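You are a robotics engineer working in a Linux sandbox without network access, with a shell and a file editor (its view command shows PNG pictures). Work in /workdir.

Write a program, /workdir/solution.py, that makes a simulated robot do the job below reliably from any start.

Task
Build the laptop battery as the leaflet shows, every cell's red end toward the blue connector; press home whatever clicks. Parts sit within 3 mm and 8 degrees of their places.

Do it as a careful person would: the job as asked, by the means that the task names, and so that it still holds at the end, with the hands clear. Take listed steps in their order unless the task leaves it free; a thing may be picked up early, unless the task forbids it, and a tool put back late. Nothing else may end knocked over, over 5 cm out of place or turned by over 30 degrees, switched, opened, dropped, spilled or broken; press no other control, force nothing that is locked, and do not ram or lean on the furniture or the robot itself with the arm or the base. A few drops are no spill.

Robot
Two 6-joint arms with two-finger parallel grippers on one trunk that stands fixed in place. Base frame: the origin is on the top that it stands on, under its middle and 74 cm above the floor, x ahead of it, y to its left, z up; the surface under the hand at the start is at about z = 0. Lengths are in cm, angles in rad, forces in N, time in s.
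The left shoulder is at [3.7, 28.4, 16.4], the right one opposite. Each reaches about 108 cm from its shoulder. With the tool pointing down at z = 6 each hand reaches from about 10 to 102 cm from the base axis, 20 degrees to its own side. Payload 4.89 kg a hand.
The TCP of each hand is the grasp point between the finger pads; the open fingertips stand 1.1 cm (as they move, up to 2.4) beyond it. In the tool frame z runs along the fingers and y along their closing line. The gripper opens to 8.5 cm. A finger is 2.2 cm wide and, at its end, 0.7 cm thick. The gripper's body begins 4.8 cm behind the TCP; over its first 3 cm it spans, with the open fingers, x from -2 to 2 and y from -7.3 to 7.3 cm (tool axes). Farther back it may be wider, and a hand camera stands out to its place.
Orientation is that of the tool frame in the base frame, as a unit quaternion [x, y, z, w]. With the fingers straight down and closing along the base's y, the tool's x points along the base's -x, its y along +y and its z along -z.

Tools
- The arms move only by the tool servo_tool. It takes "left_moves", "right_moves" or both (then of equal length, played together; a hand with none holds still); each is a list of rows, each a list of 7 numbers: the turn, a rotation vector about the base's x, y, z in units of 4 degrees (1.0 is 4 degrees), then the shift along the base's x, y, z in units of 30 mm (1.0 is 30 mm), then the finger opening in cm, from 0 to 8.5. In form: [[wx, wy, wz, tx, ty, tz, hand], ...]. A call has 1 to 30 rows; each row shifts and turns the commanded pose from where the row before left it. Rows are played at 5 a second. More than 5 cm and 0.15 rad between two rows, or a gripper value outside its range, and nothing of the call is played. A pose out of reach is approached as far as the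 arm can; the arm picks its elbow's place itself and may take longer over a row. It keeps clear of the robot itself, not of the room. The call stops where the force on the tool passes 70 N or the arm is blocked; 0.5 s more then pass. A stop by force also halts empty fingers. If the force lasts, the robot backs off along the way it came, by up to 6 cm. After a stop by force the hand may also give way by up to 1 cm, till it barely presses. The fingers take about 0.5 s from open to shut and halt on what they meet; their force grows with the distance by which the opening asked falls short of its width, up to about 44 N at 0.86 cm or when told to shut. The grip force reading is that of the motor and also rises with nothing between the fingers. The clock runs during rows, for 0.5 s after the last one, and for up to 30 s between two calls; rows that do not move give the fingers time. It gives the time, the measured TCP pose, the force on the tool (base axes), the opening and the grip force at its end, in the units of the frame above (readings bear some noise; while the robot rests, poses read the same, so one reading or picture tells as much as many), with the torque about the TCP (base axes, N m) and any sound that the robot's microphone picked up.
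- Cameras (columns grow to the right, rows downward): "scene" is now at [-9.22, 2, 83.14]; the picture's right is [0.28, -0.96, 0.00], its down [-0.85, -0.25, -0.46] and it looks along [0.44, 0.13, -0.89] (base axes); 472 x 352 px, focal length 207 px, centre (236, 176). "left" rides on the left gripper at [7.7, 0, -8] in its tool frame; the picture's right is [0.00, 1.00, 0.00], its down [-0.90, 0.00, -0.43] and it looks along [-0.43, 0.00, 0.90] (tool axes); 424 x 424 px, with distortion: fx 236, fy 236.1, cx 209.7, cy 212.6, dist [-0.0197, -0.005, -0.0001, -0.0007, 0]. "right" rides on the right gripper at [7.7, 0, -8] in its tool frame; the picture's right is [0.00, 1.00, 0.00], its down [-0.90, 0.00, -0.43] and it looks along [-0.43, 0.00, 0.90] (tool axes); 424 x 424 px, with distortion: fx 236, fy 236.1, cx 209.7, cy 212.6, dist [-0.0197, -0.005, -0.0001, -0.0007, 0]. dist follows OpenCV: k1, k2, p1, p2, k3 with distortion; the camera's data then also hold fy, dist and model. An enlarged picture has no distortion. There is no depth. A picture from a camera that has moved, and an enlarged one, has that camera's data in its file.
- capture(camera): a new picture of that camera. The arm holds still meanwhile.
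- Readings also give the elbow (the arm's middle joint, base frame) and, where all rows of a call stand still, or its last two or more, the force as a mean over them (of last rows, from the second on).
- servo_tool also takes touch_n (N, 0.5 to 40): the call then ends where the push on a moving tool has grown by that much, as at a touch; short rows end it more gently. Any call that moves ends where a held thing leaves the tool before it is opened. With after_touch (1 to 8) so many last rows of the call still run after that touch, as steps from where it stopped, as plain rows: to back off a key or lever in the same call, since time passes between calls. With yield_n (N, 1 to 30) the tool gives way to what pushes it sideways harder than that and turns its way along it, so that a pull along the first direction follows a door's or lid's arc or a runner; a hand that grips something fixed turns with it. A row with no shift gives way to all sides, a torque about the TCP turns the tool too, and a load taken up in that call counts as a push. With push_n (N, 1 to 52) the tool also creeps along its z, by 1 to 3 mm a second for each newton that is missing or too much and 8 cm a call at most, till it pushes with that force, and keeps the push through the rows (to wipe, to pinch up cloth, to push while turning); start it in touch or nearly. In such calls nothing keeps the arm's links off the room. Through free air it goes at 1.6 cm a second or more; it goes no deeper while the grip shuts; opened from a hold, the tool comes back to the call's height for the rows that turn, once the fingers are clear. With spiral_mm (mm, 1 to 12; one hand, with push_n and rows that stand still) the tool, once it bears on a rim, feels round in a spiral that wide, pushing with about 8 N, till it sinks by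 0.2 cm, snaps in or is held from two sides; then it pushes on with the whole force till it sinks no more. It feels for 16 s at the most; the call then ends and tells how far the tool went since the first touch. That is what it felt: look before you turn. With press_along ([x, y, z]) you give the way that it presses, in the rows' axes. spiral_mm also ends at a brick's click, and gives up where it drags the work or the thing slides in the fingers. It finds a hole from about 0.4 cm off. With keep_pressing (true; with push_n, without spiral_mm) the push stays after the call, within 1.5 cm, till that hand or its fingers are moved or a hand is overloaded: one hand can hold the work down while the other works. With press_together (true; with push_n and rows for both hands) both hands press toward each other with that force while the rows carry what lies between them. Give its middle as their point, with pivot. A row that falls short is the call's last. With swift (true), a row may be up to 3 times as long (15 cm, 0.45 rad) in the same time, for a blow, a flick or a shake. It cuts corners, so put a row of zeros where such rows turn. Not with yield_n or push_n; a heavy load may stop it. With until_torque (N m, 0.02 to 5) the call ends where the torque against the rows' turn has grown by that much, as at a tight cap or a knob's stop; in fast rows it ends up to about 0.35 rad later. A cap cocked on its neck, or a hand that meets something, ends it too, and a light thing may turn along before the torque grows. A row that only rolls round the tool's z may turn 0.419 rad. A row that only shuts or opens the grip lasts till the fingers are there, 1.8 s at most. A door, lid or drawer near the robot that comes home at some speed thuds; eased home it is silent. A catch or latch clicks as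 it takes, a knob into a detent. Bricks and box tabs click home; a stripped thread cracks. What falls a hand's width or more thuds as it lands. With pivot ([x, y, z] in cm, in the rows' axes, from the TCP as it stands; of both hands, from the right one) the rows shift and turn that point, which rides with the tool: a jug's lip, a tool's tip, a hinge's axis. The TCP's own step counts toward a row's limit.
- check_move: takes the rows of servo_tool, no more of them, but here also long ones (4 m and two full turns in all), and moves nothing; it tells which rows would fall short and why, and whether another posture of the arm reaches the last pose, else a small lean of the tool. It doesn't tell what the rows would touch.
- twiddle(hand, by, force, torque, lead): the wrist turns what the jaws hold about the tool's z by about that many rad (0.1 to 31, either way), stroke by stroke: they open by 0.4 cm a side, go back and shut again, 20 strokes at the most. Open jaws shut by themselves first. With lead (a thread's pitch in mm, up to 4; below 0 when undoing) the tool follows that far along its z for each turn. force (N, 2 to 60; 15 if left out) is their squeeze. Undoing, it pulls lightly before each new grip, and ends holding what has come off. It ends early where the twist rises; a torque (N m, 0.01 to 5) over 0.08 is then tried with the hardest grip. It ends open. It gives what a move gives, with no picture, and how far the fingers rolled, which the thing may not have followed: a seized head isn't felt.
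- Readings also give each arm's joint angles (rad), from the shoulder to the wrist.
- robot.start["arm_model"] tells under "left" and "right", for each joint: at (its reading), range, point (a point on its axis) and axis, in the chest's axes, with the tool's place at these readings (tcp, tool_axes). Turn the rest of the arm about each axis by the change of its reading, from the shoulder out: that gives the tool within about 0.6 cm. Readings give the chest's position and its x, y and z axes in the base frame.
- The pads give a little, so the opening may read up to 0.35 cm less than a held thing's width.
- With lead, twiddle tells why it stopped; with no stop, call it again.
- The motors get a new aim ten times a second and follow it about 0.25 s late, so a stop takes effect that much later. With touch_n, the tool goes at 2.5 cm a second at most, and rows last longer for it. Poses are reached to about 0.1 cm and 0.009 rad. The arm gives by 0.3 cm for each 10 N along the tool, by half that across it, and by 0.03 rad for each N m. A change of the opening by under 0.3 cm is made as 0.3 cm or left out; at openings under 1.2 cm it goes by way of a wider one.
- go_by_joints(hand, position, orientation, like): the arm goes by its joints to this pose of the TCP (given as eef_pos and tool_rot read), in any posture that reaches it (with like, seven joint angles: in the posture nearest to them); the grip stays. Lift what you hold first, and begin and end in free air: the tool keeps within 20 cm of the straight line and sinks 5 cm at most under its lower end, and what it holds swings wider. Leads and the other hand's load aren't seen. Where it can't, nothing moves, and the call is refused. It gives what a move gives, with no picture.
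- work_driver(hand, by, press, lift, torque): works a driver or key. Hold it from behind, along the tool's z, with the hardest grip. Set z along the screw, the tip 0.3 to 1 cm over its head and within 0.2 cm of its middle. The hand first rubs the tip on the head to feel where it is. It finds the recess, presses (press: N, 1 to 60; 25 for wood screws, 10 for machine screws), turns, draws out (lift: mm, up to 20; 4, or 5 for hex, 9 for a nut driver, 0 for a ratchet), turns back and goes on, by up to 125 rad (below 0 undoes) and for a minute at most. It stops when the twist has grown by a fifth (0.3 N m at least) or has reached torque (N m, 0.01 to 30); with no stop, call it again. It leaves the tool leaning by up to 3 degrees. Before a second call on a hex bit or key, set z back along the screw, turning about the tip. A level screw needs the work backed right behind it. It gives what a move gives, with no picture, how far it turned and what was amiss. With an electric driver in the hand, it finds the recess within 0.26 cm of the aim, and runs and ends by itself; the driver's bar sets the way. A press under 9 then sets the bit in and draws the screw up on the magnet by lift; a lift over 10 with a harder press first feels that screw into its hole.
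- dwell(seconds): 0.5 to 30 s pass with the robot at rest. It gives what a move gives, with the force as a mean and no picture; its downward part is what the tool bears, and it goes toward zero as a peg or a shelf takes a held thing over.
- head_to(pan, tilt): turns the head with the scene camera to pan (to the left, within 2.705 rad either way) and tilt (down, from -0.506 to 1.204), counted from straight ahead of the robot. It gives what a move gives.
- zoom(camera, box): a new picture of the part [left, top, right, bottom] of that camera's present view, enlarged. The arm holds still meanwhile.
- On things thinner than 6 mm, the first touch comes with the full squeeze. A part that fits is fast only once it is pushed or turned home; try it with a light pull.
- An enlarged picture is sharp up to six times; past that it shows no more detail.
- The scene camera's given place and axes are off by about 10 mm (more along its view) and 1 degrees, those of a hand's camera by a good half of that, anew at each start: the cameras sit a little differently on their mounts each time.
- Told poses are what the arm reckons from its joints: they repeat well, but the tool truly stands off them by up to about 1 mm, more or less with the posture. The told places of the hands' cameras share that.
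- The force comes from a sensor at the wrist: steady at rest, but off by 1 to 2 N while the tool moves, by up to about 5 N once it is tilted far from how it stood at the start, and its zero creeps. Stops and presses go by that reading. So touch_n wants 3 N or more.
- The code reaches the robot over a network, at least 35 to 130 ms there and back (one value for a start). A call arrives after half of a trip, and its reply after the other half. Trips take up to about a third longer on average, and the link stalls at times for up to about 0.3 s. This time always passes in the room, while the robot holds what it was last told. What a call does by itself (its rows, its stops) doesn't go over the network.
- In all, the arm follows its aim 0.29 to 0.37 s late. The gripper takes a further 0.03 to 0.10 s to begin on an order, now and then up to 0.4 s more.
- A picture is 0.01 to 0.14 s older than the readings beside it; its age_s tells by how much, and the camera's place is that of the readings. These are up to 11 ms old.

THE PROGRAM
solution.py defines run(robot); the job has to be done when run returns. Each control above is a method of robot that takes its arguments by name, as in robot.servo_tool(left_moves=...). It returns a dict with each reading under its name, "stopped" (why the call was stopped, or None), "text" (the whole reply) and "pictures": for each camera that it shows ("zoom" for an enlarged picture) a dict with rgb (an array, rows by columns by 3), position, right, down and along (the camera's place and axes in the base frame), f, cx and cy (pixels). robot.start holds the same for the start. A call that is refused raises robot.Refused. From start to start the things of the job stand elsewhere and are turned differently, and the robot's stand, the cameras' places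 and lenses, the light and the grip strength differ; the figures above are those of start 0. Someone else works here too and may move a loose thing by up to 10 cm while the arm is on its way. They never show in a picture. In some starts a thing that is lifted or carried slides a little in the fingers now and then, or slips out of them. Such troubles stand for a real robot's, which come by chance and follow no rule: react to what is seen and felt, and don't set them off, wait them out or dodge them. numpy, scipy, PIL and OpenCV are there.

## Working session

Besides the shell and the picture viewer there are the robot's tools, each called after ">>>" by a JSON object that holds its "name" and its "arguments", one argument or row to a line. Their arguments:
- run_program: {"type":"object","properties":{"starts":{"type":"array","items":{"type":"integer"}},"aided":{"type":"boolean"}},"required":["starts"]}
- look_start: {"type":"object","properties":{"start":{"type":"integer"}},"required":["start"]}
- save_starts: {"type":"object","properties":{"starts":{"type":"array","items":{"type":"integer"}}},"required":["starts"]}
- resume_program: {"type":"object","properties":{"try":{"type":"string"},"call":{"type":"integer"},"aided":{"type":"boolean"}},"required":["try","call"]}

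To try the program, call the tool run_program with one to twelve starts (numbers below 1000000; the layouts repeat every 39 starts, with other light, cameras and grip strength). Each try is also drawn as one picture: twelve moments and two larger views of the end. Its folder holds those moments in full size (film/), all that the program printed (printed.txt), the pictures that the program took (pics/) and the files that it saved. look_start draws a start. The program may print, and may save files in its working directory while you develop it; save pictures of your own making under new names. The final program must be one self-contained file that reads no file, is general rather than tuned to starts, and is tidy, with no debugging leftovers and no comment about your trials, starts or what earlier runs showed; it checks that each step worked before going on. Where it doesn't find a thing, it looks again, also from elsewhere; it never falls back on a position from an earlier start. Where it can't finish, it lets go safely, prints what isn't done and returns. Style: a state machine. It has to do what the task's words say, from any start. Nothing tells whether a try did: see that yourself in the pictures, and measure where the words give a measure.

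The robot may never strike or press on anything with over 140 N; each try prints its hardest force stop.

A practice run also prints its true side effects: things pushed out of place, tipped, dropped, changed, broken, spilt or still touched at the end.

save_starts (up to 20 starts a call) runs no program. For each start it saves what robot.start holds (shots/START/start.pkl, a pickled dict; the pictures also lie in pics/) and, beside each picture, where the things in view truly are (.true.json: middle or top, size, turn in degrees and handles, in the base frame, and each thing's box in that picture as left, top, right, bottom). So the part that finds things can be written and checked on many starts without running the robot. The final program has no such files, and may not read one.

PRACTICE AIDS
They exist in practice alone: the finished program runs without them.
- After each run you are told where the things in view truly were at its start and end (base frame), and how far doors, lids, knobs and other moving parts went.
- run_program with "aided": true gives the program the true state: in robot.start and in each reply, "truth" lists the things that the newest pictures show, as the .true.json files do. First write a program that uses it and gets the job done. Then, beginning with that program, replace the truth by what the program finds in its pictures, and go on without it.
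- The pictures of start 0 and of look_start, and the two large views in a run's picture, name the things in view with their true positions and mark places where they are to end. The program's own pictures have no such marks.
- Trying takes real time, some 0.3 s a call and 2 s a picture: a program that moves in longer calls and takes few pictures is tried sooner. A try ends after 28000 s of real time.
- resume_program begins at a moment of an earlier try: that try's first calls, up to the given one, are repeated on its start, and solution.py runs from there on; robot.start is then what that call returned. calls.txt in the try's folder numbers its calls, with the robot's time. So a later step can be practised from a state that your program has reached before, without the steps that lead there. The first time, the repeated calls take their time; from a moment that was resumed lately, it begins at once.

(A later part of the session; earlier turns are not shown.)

```bash
cd /workdir && cat src/e_parts.py
```

```text
# ---------------------------------------------------------------- the parts
# A part's own axes are the shell's axes once it is in its place.

class Grip:
    """A way to hold a part, and what that is for: to "fit" it, to "move", to "roll" it over or to "pass" it on."""

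    def __init__(self, kind, part_pose, purpose, cost, pad_end, approach, closing, landing=None):
        self.kind, self.part_pose, self.purpose, self.cost = kind, part_pose, purpose, cost
        self.width = 2 * kind.extent(closing)
        hand = Pose(pad_end - fingertip(self.width) * approach, np.column_stack([np.cross(closing, approach), closing, approach]))
        self.held = hand.inverse()                                      # the part's pose in the tool's frame
        self.landing = -part_pose.R[2] if landing is None else landing  # its own way that is down when it is put aside
        self.flush = pad_end @ approach > kind.boundary(approach)       # whether the fingertips reach past its underside
        self.grounded = False                                           # and have to be felt down onto what bears it
        self.opening = self.stops = None

    def tool_at(self, part_pose):
        return part_pose @ self.held.inverse()

    @property
    def tool(self):
        return self.tool_at(self.part_pose)


def lowest_axis(pose):
    """The own axis of a pose, with its sign, that points most nearly down."""
    index = np.argmax(np.abs(pose.R[2]))
    return -np.sign(pose.R[2, index]) * np.eye(3)[index]


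def laid_flat(pose):
    """The pose turned the least so that one of its own axes points straight down."""
    down = pose.R @ lowest_axis(pose)
    return pose.turned(turn(np.cross(down, -UP) + 1e-9, angle_between(down, -UP)), pose.p)


def top_up(pose):
    """Of the poses of a part whose top and bottom are alike, the one with its z the higher."""
    return pose if pose.R[2, 2] >= 0 else pose @ spin(X, 180)


def toward_robot(direction):
    return bearing(-direction if direction[0] > 0 else direction)


class Kind:
    """What all parts of one kind have in common."""

    name, size, tint = "", None, ""
    closing = Y                 # the own axis along which the fingers close to put it in
    depth = 0.6                 # how far the fingertips then reach below its top
    leans, shifts = (0,), (0,)  # how the hand may lean about the closing line for that, and stand off its middle
    slacks = (1.1, 0.6)         # how much wider than the part the fingers open to reach for it
    release = 0.5               # and to let go of it in the shell
    twins = (0, 180)            # turns about its z after which it looks the same
    entry = 1.3                 # height over its seat at which it can first meet something
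    caught = 0.28               # if it stops higher than this over its seat, it has missed its place
    gentle = 4                  # the force with which it is felt in
    steps = vec(0.12, 0.12, 2)  # the steps along, across and round in which its place is felt for
    snaps = False               # whether it has to be pressed home
    press_points = (0,)         # where along its x the fingertips press or feel its top
    field, leeway = 8.0, 180    # the span of a close picture, and how far a side view may swing
    free = vec(0.6, 0.6, 0.5, 6, 6, 10)

    def __init__(self):
        self.points = skin(np.outer(self.size, (-0.5, 0.5)), 0.8)

    # shape

    def solid(self, pose):
        return Solid(pose, self.size)

    def extent(self, direction):
        """How far the part reaches from its middle in one of its own directions."""
        return np.abs(direction) @ self.size / 2

    def boundary(self, direction):
        """How far it is from its middle to its surface in one of its own directions."""
        return np.min(self.size / 2 / np.maximum(np.abs(direction), 1e-6))

    def turned_by(self, pose, seat):
        return pose.degrees_from(seat)

    # seeing it

    def outlines(self, view, pose):
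        """Convex pieces of the model: own points, the tint that sets it off, and whether it has more or less of it."""
        return [(corners(self.size), self.tint, 1)]

    def spot(self, view, bench):
        """Rough poses of the parts of this kind that a picture shows."""
        return []

    def measure(self, pose, views, reach=0.6):
        return fit(self, pose, views, self.free, reach=reach)

    def sides(self, pose):
        """The ways, as azimuths, from which it is looked at besides from above."""
        return (180,)

    def candidates(self, pose, views, bench):
        """Poses near the given one that may be the part's, each with how well the views bear it out."""
        starts = [pose] + [spotted for spotted in self.spot(views[0], bench) if 0.3 < spotted.cm_from(pose) < 5]
        return [self.measure(start.raised(rise), views, 0.9) for start in starts
                for rise in ((0, 1, -1) if bench.over_shell(start.p, 2) else (0,))]

    def named(self, pose, views):
        """Of the poses that have the same outline, the one that the part is to be known by."""
        return pose

    def recognise(self, part, views, bench):
        """The part's pose, and how well the views bear that out."""
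        fits = [bench.lay(self, views, *result) for result in self.candidates(part.pose, views, bench)]
        fits = [(pose, support) for pose, support in fits if not bench.accounted_for(self, pose, but=part)]
        pose, support = max(fits, key=lambda result: result[1] + 0.1 * (laid_flat(result[0]).degrees_from(result[0]) < 1),
                            default=(part.pose, 0.0))
        return self.named(pose, views), support

    # holding it

    def holds(self, pose, purpose, cost, closing, down, reach, leans=(0,), shifts=(0,)):
        """Grips that close along one own direction and come along another, till the fingertips are reach past the middle."""
        for sign, lean, shift in product((1, -1), leans, shifts):
            pad_end = down * (reach - PAD_HALF * abs(np.sin(np.radians(lean)))) + shift * np.cross(closing, down)
            yield Grip(self, pose, purpose, cost + abs(lean) / 12 + abs(shift), pad_end, turn(closing, lean) @ down, sign * closing)

    def fitting_grips(self, pose, place):
        reach = (place.depth or self.depth) - self.size[2] / 2
        return self.holds(pose, "fit", 0, self.closing, -UP, reach, self.leans, self.shifts)

    def righting_grips(self, pose):
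        """Grips for a part that does not lie as it is to go in."""
        return []

    def moving_grips(self, pose):
        for closing in np.eye(3):
            if abs(closing @ pose.R[2]) < 0.6 and 2 * self.extent(closing) < 7.5:
                down = square_to(-pose.R[2], closing)
                half = self.boundary(down)
                if half < 0.3:
                    yield from self.holds(pose, "move", 10, closing, down, half + 0.1, (0,), (0, 0.6, -0.6, 1.5, -1.5))
                else:
                    yield from self.holds(pose, "move", 10, closing, down, min(1.1 - half, half - 0.12), (0, 15, -15, 30, -30), (0, 0.6, -0.6))

    def grips(self, pose, place):
        return [*self.fitting_grips(pose, place), *self.righting_grips(pose), *self.moving_grips(pose)]

    def passing_grips(self, pose, shifts):
        """For a slab that lies flat: grips across its top and bottom edges, from which the other hand can take it."""
        down = -pose.R[2]
        if max(abs(down[2]), abs(down[np.argmax(self.size)])) > 0.35:
            return []
        return self.holds(pose, "pass", 3, square_to(UP, down), down, self.boundary(down) + 0.1, (0,), shifts)


class Plate(Kind):
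    name, size, tint = "contact plate", vec(0.12, 4.6, 1.8), "bright"
    leans, slacks, entry, caught, press_points, leeway = (0, 12, -12), (1.0, 0.6), 1.2, 0.45, (), 60
    DOMES = 1.1

    def solid(self, pose):
        return Solid(pose, (0.25, 4.6, 1.8))

    def extent(self, direction):
        return max(super().extent(direction), 0.125)

    def domes(self, side):
        return [np.vstack([ring((side * x, y, 0), r, Y, UP, 16) for x, r in ((0.06, 0.44), (0.125, 0.22))])
                for y in (-self.DOMES, self.DOMES)]

    def outlines(self, view, pose):
        facing = unit(pose.local(view.camera.p))
        pieces = []
        if pose.R[2, 2] > 0.7 and facing[2] > 0.3:
            pieces.append((corners(self.size * (1, 1, 0), (0, 0, 0.9)), "bright", 1))
        if abs(facing[0]) > 0.22:
            pieces += [(dome, "gold", 1) for dome in self.domes(np.sign(facing[0]))] + [(corners(self.size), "bright", 0)]
        return pieces

    def dome_pairs(self, view, z, slack):
        domes = [middle for middle, area, _ in view.blobs(view.tint("gold") > 0.3, z) if 0.08 < area < 1.0]
        return [(a, b) for i, a in enumerate(domes) for b in domes[:i] if abs(np.linalg.norm(a - b) - 2 * self.DOMES) < slack]

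    def spot(self, view, bench):
        for a, b in self.dome_pairs(view, bench.top + 0.8, 0.33):
            yield Pose((a + b) / 2, axes(square_to(view.camera.p - a, unit(a - b)), UP))

    def sides(self, pose):
        front = bearing(pose.R[:, 0] * np.sign(pose.R[2, 0] + 0.3) + 1e-3 * pose.R[:, 2])
        return front - 35, front + 35

    def candidates(self, pose, views, bench):
        pairs = [min(self.dome_pairs(view, pose.p[2], 0.6), key=lambda pair: np.linalg.norm(sum(pair) / 2 - pose.p), default=None)
                 for view in views[-2:]]
        if None in pairs:
            return
        first, second = pairs
        second = second if (first[1] - first[0]) @ (second[1] - second[0]) > 0 else second[::-1]
        domes, gaps = triangulate(views[-2], views[-2].project(first), views[-1], views[-1].project(second))
        if gaps.max() > 0.3 or np.linalg.norm(domes.mean(axis=0) - pose.p) > 4:
            return
        along = unit(domes[1] - domes[0])
        for tip in range(-75, 91, 15):
            start = Pose(domes.mean(axis=0), axes(np.cross(along, UP), square_to(UP, along)) @ turn(Y, tip))
            start = start.shifted(-0.09 * np.sign(start.local(views[-1].camera.p)[0]) * start.R[:, 0])
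            if start.p[2] - self.extent(start.R[2]) > bench.ground(start.p) - 0.35:
                yield fit(self, start, views, vec(0.1, 0.1, 0.1, 2, 8, 2), start.R, 0.2)

    def named(self, pose, views):
        pose = top_up(pose)
        return pose if pose.local(views[-1].camera.p)[0] > 0 else pose @ spin(UP, 180)

    def righting_grips(self, pose):
        return self.passing_grips(pose, (0, 0.4, -0.4))


class StandingPlate(Plate):
    """A plate in its slot as it shows end-on: its top and as much of its near end as stands over the rim."""

    def outlines(self, view, pose):
        end = np.sign(pose.local(view.camera.p)[1]) * self.size[1] / 2
        return [(corners(self.size * (1, 1, 0), (0, 0, 0.9)), "bright", 1),
                (corners((self.size[0], 0, 1.0), (0, end, 0.4)), "bright", 1)]

    def measure(self, pose, views, reach=0.2):
        starts = [pose @ Pose((shift, 0, 0), turn(Y, lean)) for shift in (0, 0.18, -0.18) for lean in (0, 9, -9)]
        return max((fit(self, start, views, vec(0.2, 0.05, 0.05, 0.5, 10, 3), pose.R, reach) for start in starts),
                   key=lambda result: result[1])


class Cell(Kind):
    name, size, tint = "cell", vec(6.5, 1.8, 1.8), "cell"
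    depth, leans, shifts, twins, entry, caught, field = 1.2, (0, 10, -10), (0, 0.4, -0.4), (0,), 2.1, 1.3, 10.0
    free = vec(0.8, 0.8, 0.6, 8, 8, 12)
    ROLLS = (0, 15, -15, 28, -28)

    def solid(self, pose):
        return Solid(pose, self.size, cylinder=True)

    def extent(self, direction):
        return 3.25 * abs(direction[0]) + 0.9 * np.hypot(*direction[1:])

    def turned_by(self, pose, seat):
        return angle_between(pose.R[:, 0], seat.R[:, 0])

    def outlines(self, view, pose):
        def tube(*xs):
            return np.vstack([ring((x, 0, 0), 0.89, Y, UP) for x in xs])
        return [(tube(-3.25, 3.16), "cell", 1), (tube(2.2, 3.16), "red", 1)]

    def measure(self, pose, views, reach=0.6):
        pose, support = super().measure(pose, views, reach)
        return Pose(pose.p, axes(pose.R[:, 0], square_to(UP, pose.R[:, 0]))), support

    def spot(self, view, bench):
        body = np.array([(-x, y, 0) for x in np.linspace(1, 5.6, 10) for y in (-0.6, 0, 0.6)])
        for band, area, _ in view.blobs(view.tint("red") > 0.5, bench.top + 0.9):
            if 0.7 < area < 7:
                band = bench.settle(view, band, 0.9)
                green = np.array([view.sample(view.tint("green"), view.project(flat_pose(band, yaw)(body))).mean()
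                                  for yaw in range(0, 360, 4)])
                peaks = [i for i in np.flatnonzero(green > 0.6) if np.argmax(np.roll(green, 5 - i)[:11]) == 5]
                fits = [self.measure(flat_pose(band, 4 * i) @ Pose((-2.7, 0, 0)), [view], 0.9) for i in peaks]
                pose, support = max(fits, key=lambda result: result[1], default=(None, 0.0))
                if support > 0.35:
                    yield pose

    def fitting_grips(self, pose, place):
        for roll in self.ROLLS:
            yield from self.holds(pose @ spin(X, roll), "fit", abs(roll) / 12, Y, -UP, self.depth - 0.9, self.leans, self.shifts)

    def moving_grips(self, pose):
        for roll in self.ROLLS:
            yield from self.holds(pose @ spin(X, roll), "move", 10 + abs(roll) / 12, Y, -UP, 0.45,
                                  (0, 20, -20, 32, -32, 42, -42), (0, 1.4, -1.4))
        yield from self.holds(pose, "move", 16, X, -UP, 0.4, (0, 20, -20))
        yield from self.holds(pose, "move", 18, Y, -UP, 0.08, (0,), (0, 1.4, -1.4))


class Box(Kind):
    """A part that is a plain box of one colour, and may lie on any of its faces."""

    free = vec(0.5, 0.5, 0.6, 15, 15, 15)
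    FACES = (np.eye(3), turn(X, 90), turn(Y, 90))
    TIPS = [np.eye(3)] + [turn(axis, degrees) for axis in (X, Y) for degrees in (22, -22, 45, -45)]
    ROLL = 78

    def patches(self, view, z):
        """The patches of a close picture that may be this part, as View.blobs gives them."""
        least = 0.4 * np.prod(np.sort(self.size)[:2])
        return [blob for blob in view.blobs(view.mask(self.tint, 0.5, cv2.MORPH_CLOSE, 9), z) if blob[1] > least]

    def candidates(self, pose, views, bench):
        yield self.measure(pose, views, 0.6)
        patches = [min(self.patches(view, pose.p[2]), key=lambda patch: np.linalg.norm(patch[0] - pose.p), default=None) for view in views]
        if None in patches:
            return
        shapes = [view.project(patch[2]).astype(np.float32) for view, patch in zip(views, patches)]
        middles = [vec(m["m10"], m["m01"])[None] / max(m["m00"], 1e-6) for m in map(cv2.moments, shapes)]
        middle = np.mean([triangulate(views[i - 1], middles[i - 1], views[i], middles[i])[0][0] for i in range(len(views))], axis=0)
        if not np.linalg.norm(middle - pose.p) < 4:
            return
        heading, body = rectangle(patches[0][2])[3], bevelled(self.size, 0.06)

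        def overlap(guess):
            total = 0
            for view, shape in zip(views, shapes):
                hull = cv2.convexHull(view.project(guess(body)).astype(np.float32))
                both = cv2.intersectConvexConvex(hull, shape)[0]
                total += both / (cv2.contourArea(hull) + cv2.contourArea(shape) - both)
            return total

        guesses = [max((Pose(middle, turn(UP, heading + yaw) @ tip @ face) for yaw in range(0, 360, 10)), key=overlap)
                   for tip in self.TIPS for face in self.FACES]
        for guess in guesses[:3] + sorted(guesses[3:], key=overlap)[-3:]:
            yield self.measure(guess, views, 0.25 + 0.05 * max(self.size))

    def named(self, pose, views):
        return top_up(pose)

    def righting_grips(self, pose):
        down = lowest_axis(pose)
        side = np.eye(3)[np.argmin(self.size[:2])]
        for aim in (side, -side) if down[2] > 0.5 else () if down[2] < -0.5 else (-UP,):
            closing = np.cross(down, aim)
            landing = turn(closing, self.ROLL) @ down
            for rank, lean in enumerate((35, 43, 28)):
                approach = turn(closing, lean) @ down
                pad = np.cross(approach, closing) * PAD_HALF
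                lowest = (self.extent(down) - 0.12 - abs(pad @ down), self.extent(landing) - abs(pad @ landing), 0)
                pad_end = np.linalg.solve(np.array([down, landing, closing]), lowest)
                for sign in (1, -1):
                    yield Grip(self, pose, "roll", 3 + rank, pad_end, approach, sign * closing, landing)


class Block(Box):
    """A small box that goes in with its marked face up."""

    field, slacks, gentle, snaps = 6.0, (0.9, 0.5), 10, True

    def outlines(self, view, pose):
        return [(bevelled(self.size, 0.06), self.tint, 1)]

    def spot(self, view, bench):
        small, middling, large = np.sort(self.size)
        for middle, area, outline in view.blobs(view.mask(self.tint, 0.4), bench.top + small / 2):
            _, length, width, heading = rectangle(outline)
            if 0.2 < area / (middling * large) < 2.6 and width > 0.75 * small and length < 1.7 * np.linalg.norm(self.size):
                yield flat_pose(bench.settle(view, middle, small / 2), heading)

    def sides(self, pose):
        return 140, 220

    def marked(self, view, pixels):
        """Which of the pixels have the colour of its mark."""
        raise NotImplementedError

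    def marking(self, view, pose):
        """The share of its top face that shows the mark; None if that face is not in plain view."""
        face = pose([(x, y, self.size[2] / 2) for x in np.linspace(-0.42, 0.42, 15) * self.size[0]
                     for y in np.linspace(-0.42, 0.42, 25) * self.size[1]])
        pixels = view.project(face)
        if unit(view.camera.p - pose.p) @ pose.R[:, 2] < 0.25 or not view.inside(pixels).all():
            return None
        own = view.sample(view.tint(self.tint), pixels) > 0.5
        marked = self.marked(view, pixels) & ~own
        return marked.mean() if own.mean() > 0.3 and (own | marked).mean() > 0.7 else None

    def orient(self, pose, views):
        """The pose with its z out of the marked face; None if neither end face shows."""
        ends = (pose, pose @ spin(X, 180))
        shares = [max((s for s in (self.marking(view, end) for view in views) if s is not None), default=None) for end in ends]
        if shares[0] is None and shares[1] is None:
            return None
        return ends[int(np.argmax([0.04 if share is None else share for share in shares]))]

    def named(self, pose, views):
        return self.orient(pose, views) or pose


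class Fuse(Block):
    name, size, tint = "thermal fuse", vec(1.2, 0.7, 1.4), "gold"
    depth, shifts, entry = 0.5, (0, 0.3, -0.3), 0.9

    def marked(self, view, pixels):
        return view.sample(view.saturation, pixels) < 0.4


class Connector(Block):
    name, size, tint = "connector", vec(1.2, 2.4, 2.2), "blue"
    depth, shifts, entry = 0.6, (0, 0.3, -0.3), 1.1

    def marked(self, view, pixels):
        return view.sample(view.rgb[..., 0] - 0.9 * view.rgb[..., 2], pixels) > 0


class Circuit(Box):
    name, size, tint = "protection board", vec(12.0, 0.3, 1.9), "circuit"
    depth, slacks, release, entry, caught, press_points, field, leeway = 0.45, (1.0,), 0.36, 1.6, 0.7, (-4, 4), 15.0, 60
    steps = vec(0.03, 0.1, 0.7)
    free = vec(0.8, 0.8, 0.4, 10, 10, 6)

    def outlines(self, view, pose):
        points, facing = corners(self.size), unit(pose.local(view.camera.p))
        if abs(facing[1]) < 0.2:
            points[points[:, 2] * facing[2] < 0, 0] *= 0.85
        return [(points, self.tint, 1)]

    def patches(self, view, z):
        for level in (0.25, 0.55, 0.75, 0.9):
            for blob in view.blobs(view.mask(self.tint, level, pixels=2), z):
                _, length, width, _ = rectangle(blob[2])
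                if 10.5 < length < 14.5 and width < 2.9:
                    yield blob

    def spot(self, view, bench):
        for _, _, outline in self.patches(view, bench.top + 0.95):
            middle, _, _, heading = rectangle(outline)
            yield flat_pose(bench.settle(view, middle, 0.95), heading)

    def sides(self, pose):
        return (toward_robot(np.cross(pose.R[:, 0], UP)),)

    def righting_grips(self, pose):
        return self.passing_grips(pose, (3.2, -3.2, 4.2, -4.2, 5, -5))

    def moving_grips(self, pose):
        yield from super().moving_grips(pose)
        down = square_to(-pose.R[2], X)
        yield from self.holds(pose, "move", 12, np.cross(X, down), down, self.extent(down) - 0.12, (0,), (0, 2, -2, 4, -4))


class Clamp(Box):
    name, size, tint = "cell clamp", vec(1.6, 3.4, 0.4), "bright"
    closing, depth, release, entry, gentle, snaps, field = X, 0.45, 0.6, 0.7, 8, True, 6.0

    def outlines(self, view, pose):
        facing = unit(pose.local(view.camera.p))[2]
        hole = [(ring((0, 0, 0.2 * np.sign(facing)), 0.16, X, Y, 12), "bright", -1)] if abs(facing) > 0.4 else []
        return [(corners(self.size), "bright", 1)] + hole

    def patches(self, view, z):
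        for level in (1.22, 1.6, 2.2):
            for blob in view.blobs(view.mask("pale", level, pixels=max(2, int(0.22 * view.scale(view.at_height(vec(212, 212), z))))), z):
                _, length, width, _ = rectangle(blob[2])
                if 1.3 < length < 4.6 and 0.3 < width < 2.4 and blob[1] > 0.72 * length * width:
                    yield blob

    def spot(self, view, bench):
        for _, _, outline in self.patches(view, bench.top + 1.1):
            middle, length, width, heading = rectangle(outline)
            if 2.9 < length < 4.2 and 1.2 < width < 2.2:
                yield flat_pose(bench.settle(view, middle, 1.1) - 0.1 * UP, wrap(heading, 180) - 90)


class Cover(Kind):
    name, size, tint = "upper shell", vec(24.18, 5.6, 1.7), "dark"
    depth, slacks, release, twins, entry, caught, field, leeway = 1.1, (1.4, 0.8), 1.0, (0,), 1.9, 0.32, 29.0, 60
    gentle, snaps, press_points = 8, True, (0, -8, 8)
    steps = vec(0.12, 0.08, 0.35)
    free = vec(0.8, 0.8, 0.6, 6, 6, 5)
    LABEL_SIZE, LABEL_MIDDLE = vec(14.5, 4.03, 0), vec(-1.8, 0, 0.85)

    def outlines(self, view, pose):
        return [(corners(self.size), "dark", 1), (corners(self.LABEL_SIZE, self.LABEL_MIDDLE), "dark", -1)]

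    def spot(self, view, bench):
        light = (view.value > 0.38 * np.percentile(view.value, 85)) & (view.saturation < 0.35)
        light = cv2.morphologyEx(light.astype(np.uint8), cv2.MORPH_OPEN, np.ones((2, 2))) > 0
        long_end = [(x, y, 0.85) for x in (9.2, 9.8) for y in (-2, -1, 0, 1, 2)]
        for _, area, outline in view.blobs(light, bench.top + 1.7):
            middle, length, width, heading = rectangle(outline)
            if abs(length - self.LABEL_SIZE[0]) < 1.8 and abs(width - self.LABEL_SIZE[1]) < 0.8 and area > 0.6 * length * width:
                poses = [flat_pose(bench.settle(view, middle, 1.7), heading + flip) @ Pose(-self.LABEL_MIDDLE) for flip in (0, 180)]
                pose = min(poses, key=lambda pose: view.sample(view.value, view.project(pose(long_end))).mean())
                pose, support = self.measure(pose, [view], 0.9)
                if support > 0.35:
                    yield pose

    def sides(self, pose):
        return (toward_robot(pose.R[:, 1]),)

    def moving_grips(self, pose):
        for reach in (0.25, -0.2):
            yield from self.holds(pose, "move", 10 - 4 * reach, Y, -UP, reach, (0, 15, -15), (0, 3, -3))


class Base(Kind):
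    name, size = "lower shell", SHELL_SIZE

    def outlines(self, view, pose):
        return [(corners(self.size, (0, 0, 0.5)), "dark", 1)]


PLATE, CELL, FUSE, CONNECTOR, CIRCUIT, CLAMP, COVER = LOOSE_KINDS = (
    Plate(), Cell(), Fuse(), Connector(), Circuit(), Clamp(), Cover())
STANDING_PLATE, BASE = StandingPlate(), Base()


class Place:
    """One place in the shell that a part is to take."""

    def __init__(self, kind, middle, depth=None, upright=()):
        self.kind, self.seat = kind, Pose(middle)
        self.depth = depth              # of the grip, where the shell leaves less room than usual
        self.upright = list(upright)    # the places of the plates that are to be seen upright before this one is filled
        self.filled, self.tries, self.straightenings = False, 0, 0
        self.snaps_before = 0           # how many snaps had been heard when it was begun

    def __str__(self):
        return "%s at (%.1f, %.1f) cm from the shell's middle" % (self.kind.name, *self.seat.p[:2])


def leaflet_steps():
    """The places in the leaflet's order.  The end plates go to the outer side of their slots, which then backs them."""
    plates = [Place(PLATE, (slot + outward, MIDDLE_RIB, 1.1), depth=0.38 if slot == SLOTS[0] else None)
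              for slot, outward in zip(SLOTS, (-0.14, 0, 0, 0.14))]
    cells = [Place(CELL, (bay, row, 1.1), upright=plates if (bay, row) == (BAYS[0], ROWS[0]) else ()) for row in ROWS for bay in BAYS]
    return [*plates, *cells,
            Place(FUSE, (10.855, -1.595, 1.4), upright=plates[3:]), Place(CONNECTOR, (10.845, 0.605, 1.5)),
            Place(CIRCUIT, (BAYS[1], 2.305, 1.15), upright=plates[1:3]),
            *(Place(CLAMP, (peg, MIDDLE_RIB, 2.23)) for peg in PEGS),
            Place(COVER, (0, 0, 1.85), upright=plates[::3])]


class Part:
    """A loose part that has been seen."""

    def __init__(self, kind, pose):
        self.kind, self.pose = kind, pose
        self.failures = 0
        self.proven = False     # whether it has been recognised from close by
        self.doubted = None     # its pose when it last seemed to have moved
        self.pressed = False    # whether it has been pressed where it lies now
```

```bash
cd /workdir && cat src/f_bench.py && sed -n 1,330p src/g_task.py
```

```text
# ---------------------------------------------------------------- what is known of the bench

class Bench:
    """The job board with all that stands on it and round it."""

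    # The holders that stand on the job board, as (middle, size) in the shell's frame.
    HOLDERS = ([((u, -6.5, 0.4), (1.3, 1.0, 0.8)) for u in (17.5, 21.3, 25.1, 28.9)]
               + [((u, -8.0, 0.4), (0.9, 1.6, 0.8)) for u in (-3.6, 3.6)]
               + [((u, 1.7, 0.4), (1.0, 2.0, 0.8)) for u in (18.0, 23.2, 28.4)])
    # Flat stretches of the board where a part can be put down, in the same frame.
    CLEARINGS = ([(u, v) for u in (21, 25, 17.5, 29) for v in (8, 10.5)] + [(u, v) for u in (-19, -24, -29) for v in (9, 11)]
                 + [(u, -10) for u in (11, -11, 0, 20)] + [(u, 9.5) for u in (0, 7, -7)])

    def __init__(self, shell):
        self.board = self.shell = shell
        self.sighted = False    # whether the shell has been measured since it was last touched
        self.places = leaflet_steps()
        self.parts, self.clutter, self.rejected = [], [], []
        self.leaflet = leaflet_pose(shell((2, 15.5, -1)), bearing(shell.R[:, 0]))
        self.leaflet_width = 64

    # where things are

    @property
    def top(self):
        return self.board.p[2]

    def over_board(self, p):
        return np.all(np.abs(self.board.local(p) - BOARD_MIDDLE)[:2] < BOARD_SIZE[:2] / 2)

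    def over_shell(self, p, margin=0.0):
        return np.all(np.abs(self.shell.local(p))[:2] < SHELL_SIZE[:2] / 2 + margin)

    def ground(self, p):
        return self.top - (0 if self.over_board(p) else BOARD_SIZE[2])

    def settle(self, view, point, height):
        """The spot along the line of sight to point that lies height over the shell, the board or the table."""
        on_shell, on_board, on_table = (view.at_height(view.project(point), self.top + rise + height) for rise in (1, 0, -BOARD_SIZE[2]))
        return on_shell if self.over_shell(on_shell) else on_board if self.over_board(on_board) else on_table

    def lay(self, kind, views, pose, support):
        """The pose made to rest flat on the board, the table or a holder, if the views bear that out as well."""
        flat = laid_flat(pose)
        if flat.degrees_from(pose) < 13 and not self.over_shell(pose.p):
            for ground in (self.top, self.top - BOARD_SIZE[2], self.top + 0.8)[:3 if kind is CLAMP else 2]:
                rise = ground + kind.extent(lowest_axis(pose)) - pose.p[2]
                if abs(rise) < 0.35:
                    resting, backing = fit(kind, flat.raised(rise), views, LEVEL, reach=0.3)
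                    if backing > support - 0.15:
                        return resting, backing
        return pose, support

    def seats(self, place):
        """The poses, alike to look at, in which a part fills the place."""
        return [self.shell @ place.seat @ spin(UP, twin) for twin in place.kind.twins]

    def place_of(self, part):
        """The open place that a part has got into, and its seat there; or (None, None)."""
        for place in self.places:
            if place.kind is part.kind and not place.filled:
                for seat in self.seats(place):
                    off = np.abs(seat.local(part.pose.p))
                    if np.all(off < (0.5, 0.35, part.kind.caught + 0.15)) and part.kind.turned_by(part.pose, seat) < 16:
                        return place, seat
        return None, None

    # what the arms keep clear of

    def floor(self):
        return [Solid(self.board @ Pose((0, 0, -6)), (300, 300, 10)), Solid(self.board @ Pose(BOARD_MIDDLE), BOARD_SIZE)]

    def leaflet_solids(self):
        sheet = vec(self.leaflet_width, LEAFLET_SIZE[1], 3)
        stand = flat_pose(self.leaflet.p, bearing(self.leaflet.R[:, 0]))
        return [Solid(self.leaflet @ Pose((0, sheet[1] / 2, -1.5)), sheet),
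                Solid(stand @ Pose((0, 10.5, 0)), (self.leaflet_width, 20, 1))]

    def fitted(self, kinds=LOOSE_KINDS, without=None):
        return [place.kind.solid(self.seats(place)[0]) for place in self.places
                if place.filled and place.kind in kinds and place is not without]

    def battery(self, without=None):
        return ([Solid(self.shell.raised(0.6), (*SHELL_SIZE[:2], 1.2))] + self.fitted(without=without)
                + [Solid(self.shell @ Pose((peg, MIDDLE_RIB, 1.2)), (0.6, 0.4, 2.5)) for peg in PEGS])

    def things(self, without=None):
        """All that stands on the floor, but for one part or one filled place."""
        brackets = [Solid(self.board @ Pose((u * 11.9, v * 2.6, 0.25)), (2.2, 2.2, 0.5)) for u, v in product((-1, 1), repeat=2)]
        holders = [Solid(self.board @ Pose(middle), size) for middle, size in self.HOLDERS]
        loose = [part.kind.solid(part.pose) for part in self.parts if part is not without]
        return self.leaflet_solids() + self.clutter + brackets + holders + self.battery(without) + loose

    def hidden(self, eye, point):
        """Whether the leaflet stands between an eye and a point."""
        return self.leaflet_solids()[0].distance(np.linspace(eye, point, 60)).min() < 0

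    # the loose parts

    def wanted(self, kind):
        """How many parts of a kind are still to be found."""
        return sum(place.kind is kind and not place.filled for place in self.places) - sum(part.kind is kind for part in self.parts)

    def neighbours(self, part):
        return [other for other in self.parts if other is not part and other.kind.solid(other.pose).distance(part.pose.p)[0] < 4]

    def accounted_for(self, kind, pose, but=None):
        """Whether something seen at pose is a thing that is known already, other than the part given."""
        lookalikes = {FUSE: (PLATE, CONNECTOR), CLAMP: (COVER,)}.get(kind, ())
        others = [part for part in self.parts if part is not but]
        known = self.fitted((kind, *lookalikes)) + [part.kind.solid(part.pose) for part in others if part.kind in lookalikes]
        near = 1.4 if but is None else min(1.4, but.pose.cm_from(pose))
        return (any(solid.distance(pose.p)[0] < 0.3 for solid in known)
                or any(solid.distance(pose.p)[0] < -0.5 for solid in self.clutter)
                or any(part.kind is kind and part.pose.cm_from(pose) < near for part in others))

    def take_in(self, view):
        """Adds the loose parts and the cloth that a picture shows."""
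        for _, area, outline in view.blobs(view.tint("orange") > 0.5, self.top + 1):
            middle, length, width, heading = rectangle(outline)
            if area > 25 and width > 3:
                self.clutter.append(Solid(flat_pose(middle, heading), (length + 1, width + 1, 9)))
        for kind in (COVER, *LOOSE_KINDS[:-1]):
            if all(place.filled for place in self.places if place.kind is kind):
                continue
            for pose in kind.spot(view, self):
                plain = view.inside(view.project(pose.p), 8) and not self.hidden(view.camera.p, pose.p)
                rejected = any(part.kind is kind and part.pose.cm_from(pose) < 1 for part in self.rejected)
                if plain and not rejected and not self.accounted_for(kind, pose):
                    self.parts.append(Part(kind, pose))

    def update(self, part, pose):
        """Notes where a part has been recognised, and strikes off what was only another sighting of it."""
        part.pose, part.proven = pose, True
        self.parts = [other for other in self.parts if other is part or other.kind is not part.kind or other.pose.cm_from(pose) > 1]

    def strike_off(self, part):
        self.parts.remove(part)
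        if not part.proven:
            self.rejected.append(part)


# ---------------------------------------------------------------- the job

HOVER = 3.5
LANE = 5.3


def viewpoint(target, distance, zenith, azimuth, off):
    """The hand whose camera sees target from that way, off degrees from the line of the fingers."""
    rotation = turn(UP, azimuth + 180) @ turn(Y, off - zenith) @ DOWN
    sight = rotation @ vec(-np.sin(np.radians(off)), 0, np.cos(np.radians(off)))
    return Pose(target - distance * sight - rotation @ CAMERA.p, rotation)


def backed_off(tool, distance):
    """The hand drawn back from a grip: upward, within the plane of the pads."""
    return tool.shifted(distance * square_to(UP, tool.R[:, 1]))


def shut_tips(point, across):
    """The hand that stands with its shut fingertips on a point, their breadth along across."""
    return Pose(point + UP * fingertip(0), axes(across, -UP))


class Crew:
    """Both arms at the bench: how they get about, look at things and handle them."""

    def __init__(self, robot):
        self.arms = self.left, self.right = Arm(robot, "left"), Arm(robot, "right")
        self.bases = [Solid(Pose(arm.base * (1, 1, 0), turn(Y, 90)), (44, 16, 16), cylinder=True) for arm in self.arms]
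        self.bench = None
        self.arm = self.part = self.place = None    # the arm at work, its part, and the place that is being filled

    def other(self, arm):
        return self.right if arm is self.left else self.left

    def things(self, arm, without=None):
        """What the arm has to keep clear of, the floor aside."""
        other = self.other(arm)
        hand = [] if other.station else hand_solids(other.pose, other.width)
        return self.bench.things(self.part if arm.grip else without) + hand

    def solids(self, arm):
        return self.bench.floor() + self.things(arm)

    # getting about

    def go(self, arm, goal, opening=OPEN):
        stops = arm.route(goal, self.solids(arm), opening)
        if stops is None:
            raise Trouble("no free way for the %s arm" % arm.name)
        arm.move(*stops, opening=opening)

    def post(self, arm, middle):
        """Where a hand waits, with a view of its half of the bench."""
        return Pose((36, middle + (27 if arm is self.left else -35), 42), turn(Y, 8) @ DOWN)

    def to_post(self, arm):
        if arm.station != "post":
            self.go(arm, self.post(arm, self.bench.board.p[1]))
            arm.station = "post"

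    def make_way(self, arm, target):
        """Puts the other arm where it leaves room for this one to work at target: at its post, or else overhead."""
        other = self.other(arm)
        wanted = "overhead" if other.side * (target[1] - self.bench.board.p[1]) > 14 else "post"
        if arm.station == "overhead":
            self.to_post(other)
            self.to_post(arm)
        if other.station == wanted or other.station and arm.grip:
            return
        if other.station == "overhead":
            self.to_post(arm)
        self.to_post(other)
        if wanted == "overhead":
            self.to_post(arm)
            self.go(other, other.posed(vec(25, 14 * other.side, 62), -UP, 0))
            other.station = "overhead"

    def low_route(self, arm, goal, by_lane=False, then=()):
        """A way for the held part that keeps low, and off the shell if asked, so that little comes of it if it slips."""
        shell = self.bench.shell
        here, there = (shell.local(tool(arm.grip.held.p)) for tool in (arm.aim, goal))
        bends = []
        if by_lane and not self.bench.over_shell(arm.part_pose.p):
            lane = LANE if here[1] > 3 else -LANE
            bends = [(np.clip(here[0], -15.5, 15.5), lane), (there[0], lane)]
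        ways = []
        for gap in (3.4, 4.2):
            height = max(there[2], gap + arm.grip.kind.extent((goal @ arm.grip.held).R[2]))
            over = [goal.shifted(shell.R @ (vec(u, v, height) - there)) for u, v in (*bends, there[:2])]
            ways.append([arm.aim.raised(max(0, height - here[2])), *over, goal])
        return arm.route(goal, self.solids(arm), then=then, ways=ways)

    # looking

    def look(self, arm, target, distance=19, zenith=6, azimuth=180, leeway=180, apart=()):
        """Brings the camera to where it sees target from about that way, and from another than the views of apart do."""
        options = [(abs(swing) / 45 + (far - 1) * 5 + abs(off - zenith) / 10 + abs(steeper) / 8,
                    viewpoint(target, distance * far, zenith + steeper, azimuth + swing, off))
                   for far, swing, steeper, off in product((1, 1.4, 2), range(-150, 181, 30), (0, 14, -12), (6, 22, 38))
                   if abs(swing) <= leeway and zenith + steeper >= 0]
        solids, asked = self.solids(arm), 0
        for _, goal in sorted(options, key=lambda option: option[0]):
            eye = goal(CAMERA.p)
            if asked > 24 or self.bench.hidden(eye, target) or any(angle_between(eye - target, v.camera.p - target) < 22 for v in apart):
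                continue
            if arm.clearance(goal, OPEN, solids + self.bases, arm.load) > 1.2:
                asked += 1
                stops = arm.route(goal, solids)
                if stops:
                    arm.move(*stops, opening=OPEN)
                    return True
        return False

    def sight_shell(self, arm):
        """Measures from above its ends where the shell lies now; it can slide a little between its brackets."""
        bench = self.bench
        if bench.sighted:
            return
        self.make_way(arm, bench.shell.p)
        views = []
        for end in sorted(bench.shell([(-10, 0, 1), (10, 0, 1)]), key=lambda end: np.linalg.norm(end - arm.aim.p)):
            if not self.look(arm, end, 19, 3, bearing(-bench.board.R[:, 1]), 60):
                raise Trouble("no view of the shell")
            view = arm.snap(end, 12)
            view.hide(bench.fitted(), 0.12)
            view.hide([part.kind.solid(arm.part_pose if arm.grip and part is self.part else part.pose) for part in bench.parts], 0.12)
            views.append(view)
        shell, support = fit(BASE, bench.shell, views, vec(0.3, 0.3, 0.001, 0.001, 0.001, 1), reach=0.45)
        if support < 0.3:
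            raise Trouble("the shell is not where it was")
        bench.shell, bench.sighted = shell, True

    def look_closely(self):
        """Views of the part from above and from its sides; none if the arm can't get there."""
        arm, part, kind = self.arm, self.part, self.part.kind
        twist, views = (-15, 0, 15)[self.place.tries % 3], []
        for zenith, azimuth, leeway in [(6, 180, 180)] + [(35, side + twist, kind.leeway) for side in kind.sides(part.pose)]:
            if not self.look(arm, part.pose.p, max(19, 0.85 * kind.field), zenith, azimuth, leeway, views):
                return []
            views.append(arm.snap(part.pose.p, kind.field + (2 if part.proven else 4)))
        return views

    def find_mark(self, pose, views):
        """The pose of the fuse or the connector with its z out of the marked face, for which it looks at the ends."""
        arm, kind = self.arm, self.part.kind
        for sign in sorted((1, -1), key=lambda s: s * pose.R[0, 2]):
            if kind.orient(pose, views) is None and self.look(arm, pose.p, 19, 38, bearing(sign * pose.R[:, 2]), 30):
                views.append(arm.snap(pose.p, kind.field))
        return kind.named(pose, views)

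    # taking hold and letting go

    def seat_for(self, grip):
        """Of the seat's poses that look alike, the one that suits the grip best, and what speaks against it; or None."""
        arm, bench, options = self.arm, self.bench, []
        for seat in bench.seats(self.place):
            tool = grip.tool_at(seat)
            if arm.clearance(tool.raised(0.3), grip.width + 1, bench.floor() + bench.leaflet_solids()) > 0.2:
                room = arm.clearance(tool, grip.width, bench.fitted((PLATE,)))
                options.append((seat, abs(arm.roll(tool)) / 240 + 4 * max(0, 0.45 - room)))
        return min(options, key=lambda option: option[1], default=None)

    def make_room(self, grip, floor, things):
        """Sets how wide the fingers open for a grip, and gives the room that they then have; 0 if they have none."""
        arm = self.arm
        for slack in grip.kind.slacks:
            grip.opening = min(OPEN, grip.width + slack)
            grip.grounded = grip.flush and arm.clearance(grip.tool, grip.opening, floor + things) < 0.08
            tool = grip.tool.raised(0.3 * grip.grounded)
            if min(arm.clearance(tool, opening, floor) for opening in (grip.width, grip.opening)) < 0.05:
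                continue
            room = min(arm.clearance(backed_off(tool, rise), grip.opening, things) for rise in (0, 1, HOVER))
            if room > 0.08:
                return min(room, 0.5) - (grip.kind.slacks[0] - slack) / 8
        return 0

    def plan_grip(self, grips, without, passed_over=0):
        """The best of the grips that has room and is in reach, with the way to it; or None."""
        arm = self.arm
        floor, things = self.bench.floor(), self.things(arm, without) + self.bases
        options = []
        for cost, grip in sorted(((g.cost + abs(arm.roll(g.tool)) / 120, g) for g in grips), key=lambda option: option[0]):
            if len(options) > 16 or grip.tool.R[2, 2] > -0.62:
                continue
            if grip.purpose == "fit" and without is self.part:
                choice = self.seat_for(grip)
                if choice is None:
                    continue
                cost += choice[1]
            room = self.make_room(grip, floor, things)
            if room:
                options.append((cost - 3 * room, grip))
        options.sort(key=lambda option: option[0])
        first = min(passed_over, len(options) // 2)
        for _, grip in options[first:] + options[:first]:
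            hover = backed_off(grip.tool, HOVER)
            grip.stops = arm.route(hover, self.solids(arm), grip.opening, then=[grip.tool, grip.tool.raised(HOVER)])
            if grip.stops:
                return grip
        return None

    def aim_again(self, grip):
        """Corrects the grip by a look from just above the part, which somebody may also have moved meanwhile."""
        arm, part, kind = self.arm, self.part, self.part.kind
        pose, support = fit(kind, part.pose, [arm.snap(part.pose.p, kind.field)], vec(0.15, 0.15, 0.01, 0.1, 0.1, 3), reach=0.35)
        if support < 0.3 or pose.cm_from(part.pose) > 0.3:
            if part.doubted is None or part.doubted.cm_from(part.pose) > 0.2:
                part.doubted = part.pose
                raise Trouble("the %s seems to have moved" % kind.name)
            return
        if kind.size[0] > 10:
            pose = pose.shifted(-part.pose.local(pose.p)[0] * pose.R[:, 0])
        grip.part_pose, part.pose = pose @ part.pose.inverse() @ grip.part_pose, pose

    def take(self, grip):
        """Comes down from over the part, shuts the fingers on it, and notes where it sits in them."""
        arm, kind = self.arm, grip.kind
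        arm.move(backed_off(grip.tool, 2.2), step=1.0)
        if grip.grounded:
            touched = arm.feel(grip.tool.raised(-0.25), 4, fast_for=1.5)
        else:
            touched = arm.feel(grip.tool, 5, step=0.25, fast_for=1.0)
        if touched and arm.pose.p[2] - grip.tool.p[2] > (0.4 if grip.grounded else 0.2):
            raise Trouble("the fingers met something on the way to the %s" % kind.name)
        middle = arm.pose.local(grip.part_pose.p) * (1, 0, 1)
        if touched and grip.grounded:
            middle[2] = fingertip(grip.width) - kind.boundary(grip.part_pose.R[2])
            arm.play([arm.aim.raised(-0.06)])
        arm.set_fingers(0)
        if not arm.has(grip):
            raise Trouble("the fingers missed the %s" % kind.name)
        grip.held = Pose(middle, grip.held.R)

    def check_hold(self):
        """Sees whether the part has slid down in the fingers."""
        arm, grip = self.arm, self.arm.grip
        if not arm.has(grip):
            raise Trouble("the %s is no longer in the fingers" % grip.kind.name)
        views = [arm.snap(arm.part_pose.p, max(grip.kind.field, 9))]
        _, as_taken = fit(grip.kind, arm.part_pose, views, vec(0.03, 0.02, 0.03, 0.3, 1, 0.3), arm.pose.R, 0.15)
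        pose, support = fit(grip.kind, arm.part_pose, views, vec(0.03, 0.02, 0.4, 0.3, 3, 0.3), arm.pose.R, 0.5)
        if support > max(0.4, as_taken + 0.12):
            grip.held = arm.pose.inverse() @ pose

    def let_go(self, arm, opening):
        arm.grip = None
        arm.set_fingers(opening)
        arm.move(backed_off(arm.aim, 1.0), step=0.35)
        arm.move(backed_off(arm.aim, HOVER), step=1.5)

    def put_down(self, arm, fall):
        """Lowers the held part, by fall at the most, onto what is under it and leaves it there."""
        arm.feel(arm.aim.raised(-fall), 4, fast_for=fall - 1.1)
        arm.move(arm.aim.raised(0.08))
        self.part.pose = arm.part_pose
        self.let_go(arm, arm.grip.opening)

    def note_fall(self, pose):
        """Expects the part, which has left the fingers at pose, to lie below that."""
        bench, part = self.bench, self.part
        rest = bench.top + 0.6 if bench.over_shell(pose.p) else bench.ground(pose.p)
        part.pose, part.proven, part.pressed = pose.raised(min(0, rest + min(part.kind.size) / 2 - pose.p[2])), False, False
        bench.sighted = bench.sighted and not bench.over_shell(pose.p, 5)

    # fitting

    def feel_in(self, seat):
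        """Lowers the part at and round its seat, going on from wherever it got lower, till it sinks in; False if never."""
        arm, bench, kind = self.arm, self.bench, self.place.kind
        battery, opening = bench.battery(), arm.grip.width + kind.release
        drop = next(d for d in np.arange(0, 1.3, 0.05) if d > 1.1 or arm.clearance(arm.grip.tool_at(seat.raised(d)), opening, battery) > -0.03)
        drop = drop if drop > 0.18 and not kind.snaps else -0.1 - 0.04 * kind.gentle

        def gap_at(spot):
            along, across, around = spot * kind.steps
            goal = arm.grip.tool_at(seat.shifted(bench.shell.R @ vec(along, across, 0)) @ spin(UP, around))
            arm.move(arm.aim.raised(max(0, min(0.5, goal.p[2] + kind.entry + 0.3 - arm.aim.p[2]))), goal.raised(kind.entry + 0.3), step=0.7)
            if arm.feel(goal.raised(drop), kind.gentle):
                arm.play([arm.aim.raised(0.03)])
            return arm.pose.p[2] - goal.p[2]

        nudges = sorted(product(range(-3, 4), range(-3, 4), (0, 1, -1)), key=lambda n: np.linalg.norm(n * vec(1.1, 1, 1.9)))
        gaps, centre = {}, (0, 0, 0)
        while len(gaps) < 23:
            spot = next(spot for spot in (tuple(np.add(centre, nudge)) for nudge in nudges) if spot not in gaps)
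            gaps[spot] = gap_at(spot)
            if self.snapped or gaps[spot] < max(kind.caught, drop + 0.15):
                return True
            if gaps[spot] < gaps[centre] - 0.12:
                centre = spot
        lowest = min(gaps, key=gaps.get)
        return gaps[lowest] < min(max(gaps.values()) - 0.12, kind.caught + 0.4) and gap_at(lowest) < gaps[lowest] + 0.08

    @property
    def snapped(self):
        """Whether a catch has been heard to take for the place that is being filled."""
        return self.place.kind.snaps and self.left.snaps + self.right.snaps > self.place.snaps_before

    def height_under(self, tips):
        """How much higher than expected the shut fingertips meet the part."""
        self.arm.move(tips.raised(min(self.arm.aim.p[2] - tips.p[2] + 0.7, 2.5)), step=0.7)
        self.arm.feel(tips.raised(-0.7), 5, fast_for=self.arm.aim.p[2] - tips.p[2] - 0.8)
        return self.arm.pose.p[2] - tips.p[2]


class Assembly(Crew):
    """The state machine.  Each state is a method that returns the name of the next state."""

    TRIES, SETBACKS = 16, 80
    CALIBRATION_VIEWS = ((90, 36, 24, 18, 0), (90, -8, 19, 12, 0), (0, 4, 22, 12, -8), (0, 2, 32, 12, 0), (0, 4, 22, 12, 8),
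                         (-90, -8, 19, 12, 0), (-90, 36, 24, 18, 0))

    def __init__(self, robot):
        super().__init__(robot)
        self.troubles = (Trouble, robot.Refused, ArithmeticError, ValueError, RuntimeError, cv2.error)
        self.setbacks = 0
        self.grip = None        # the grip that is planned
        self.lost = None        # where a part was last expected in vain
        self.heights = []       # how much too high the part that was put in last stands, at each point felt

    def run(self):
        state = "survey"
        while state != "end":
            try:
                state = getattr(self, state)()
            except self.troubles as trouble:
                print("%s: %s" % (state, trouble))
```

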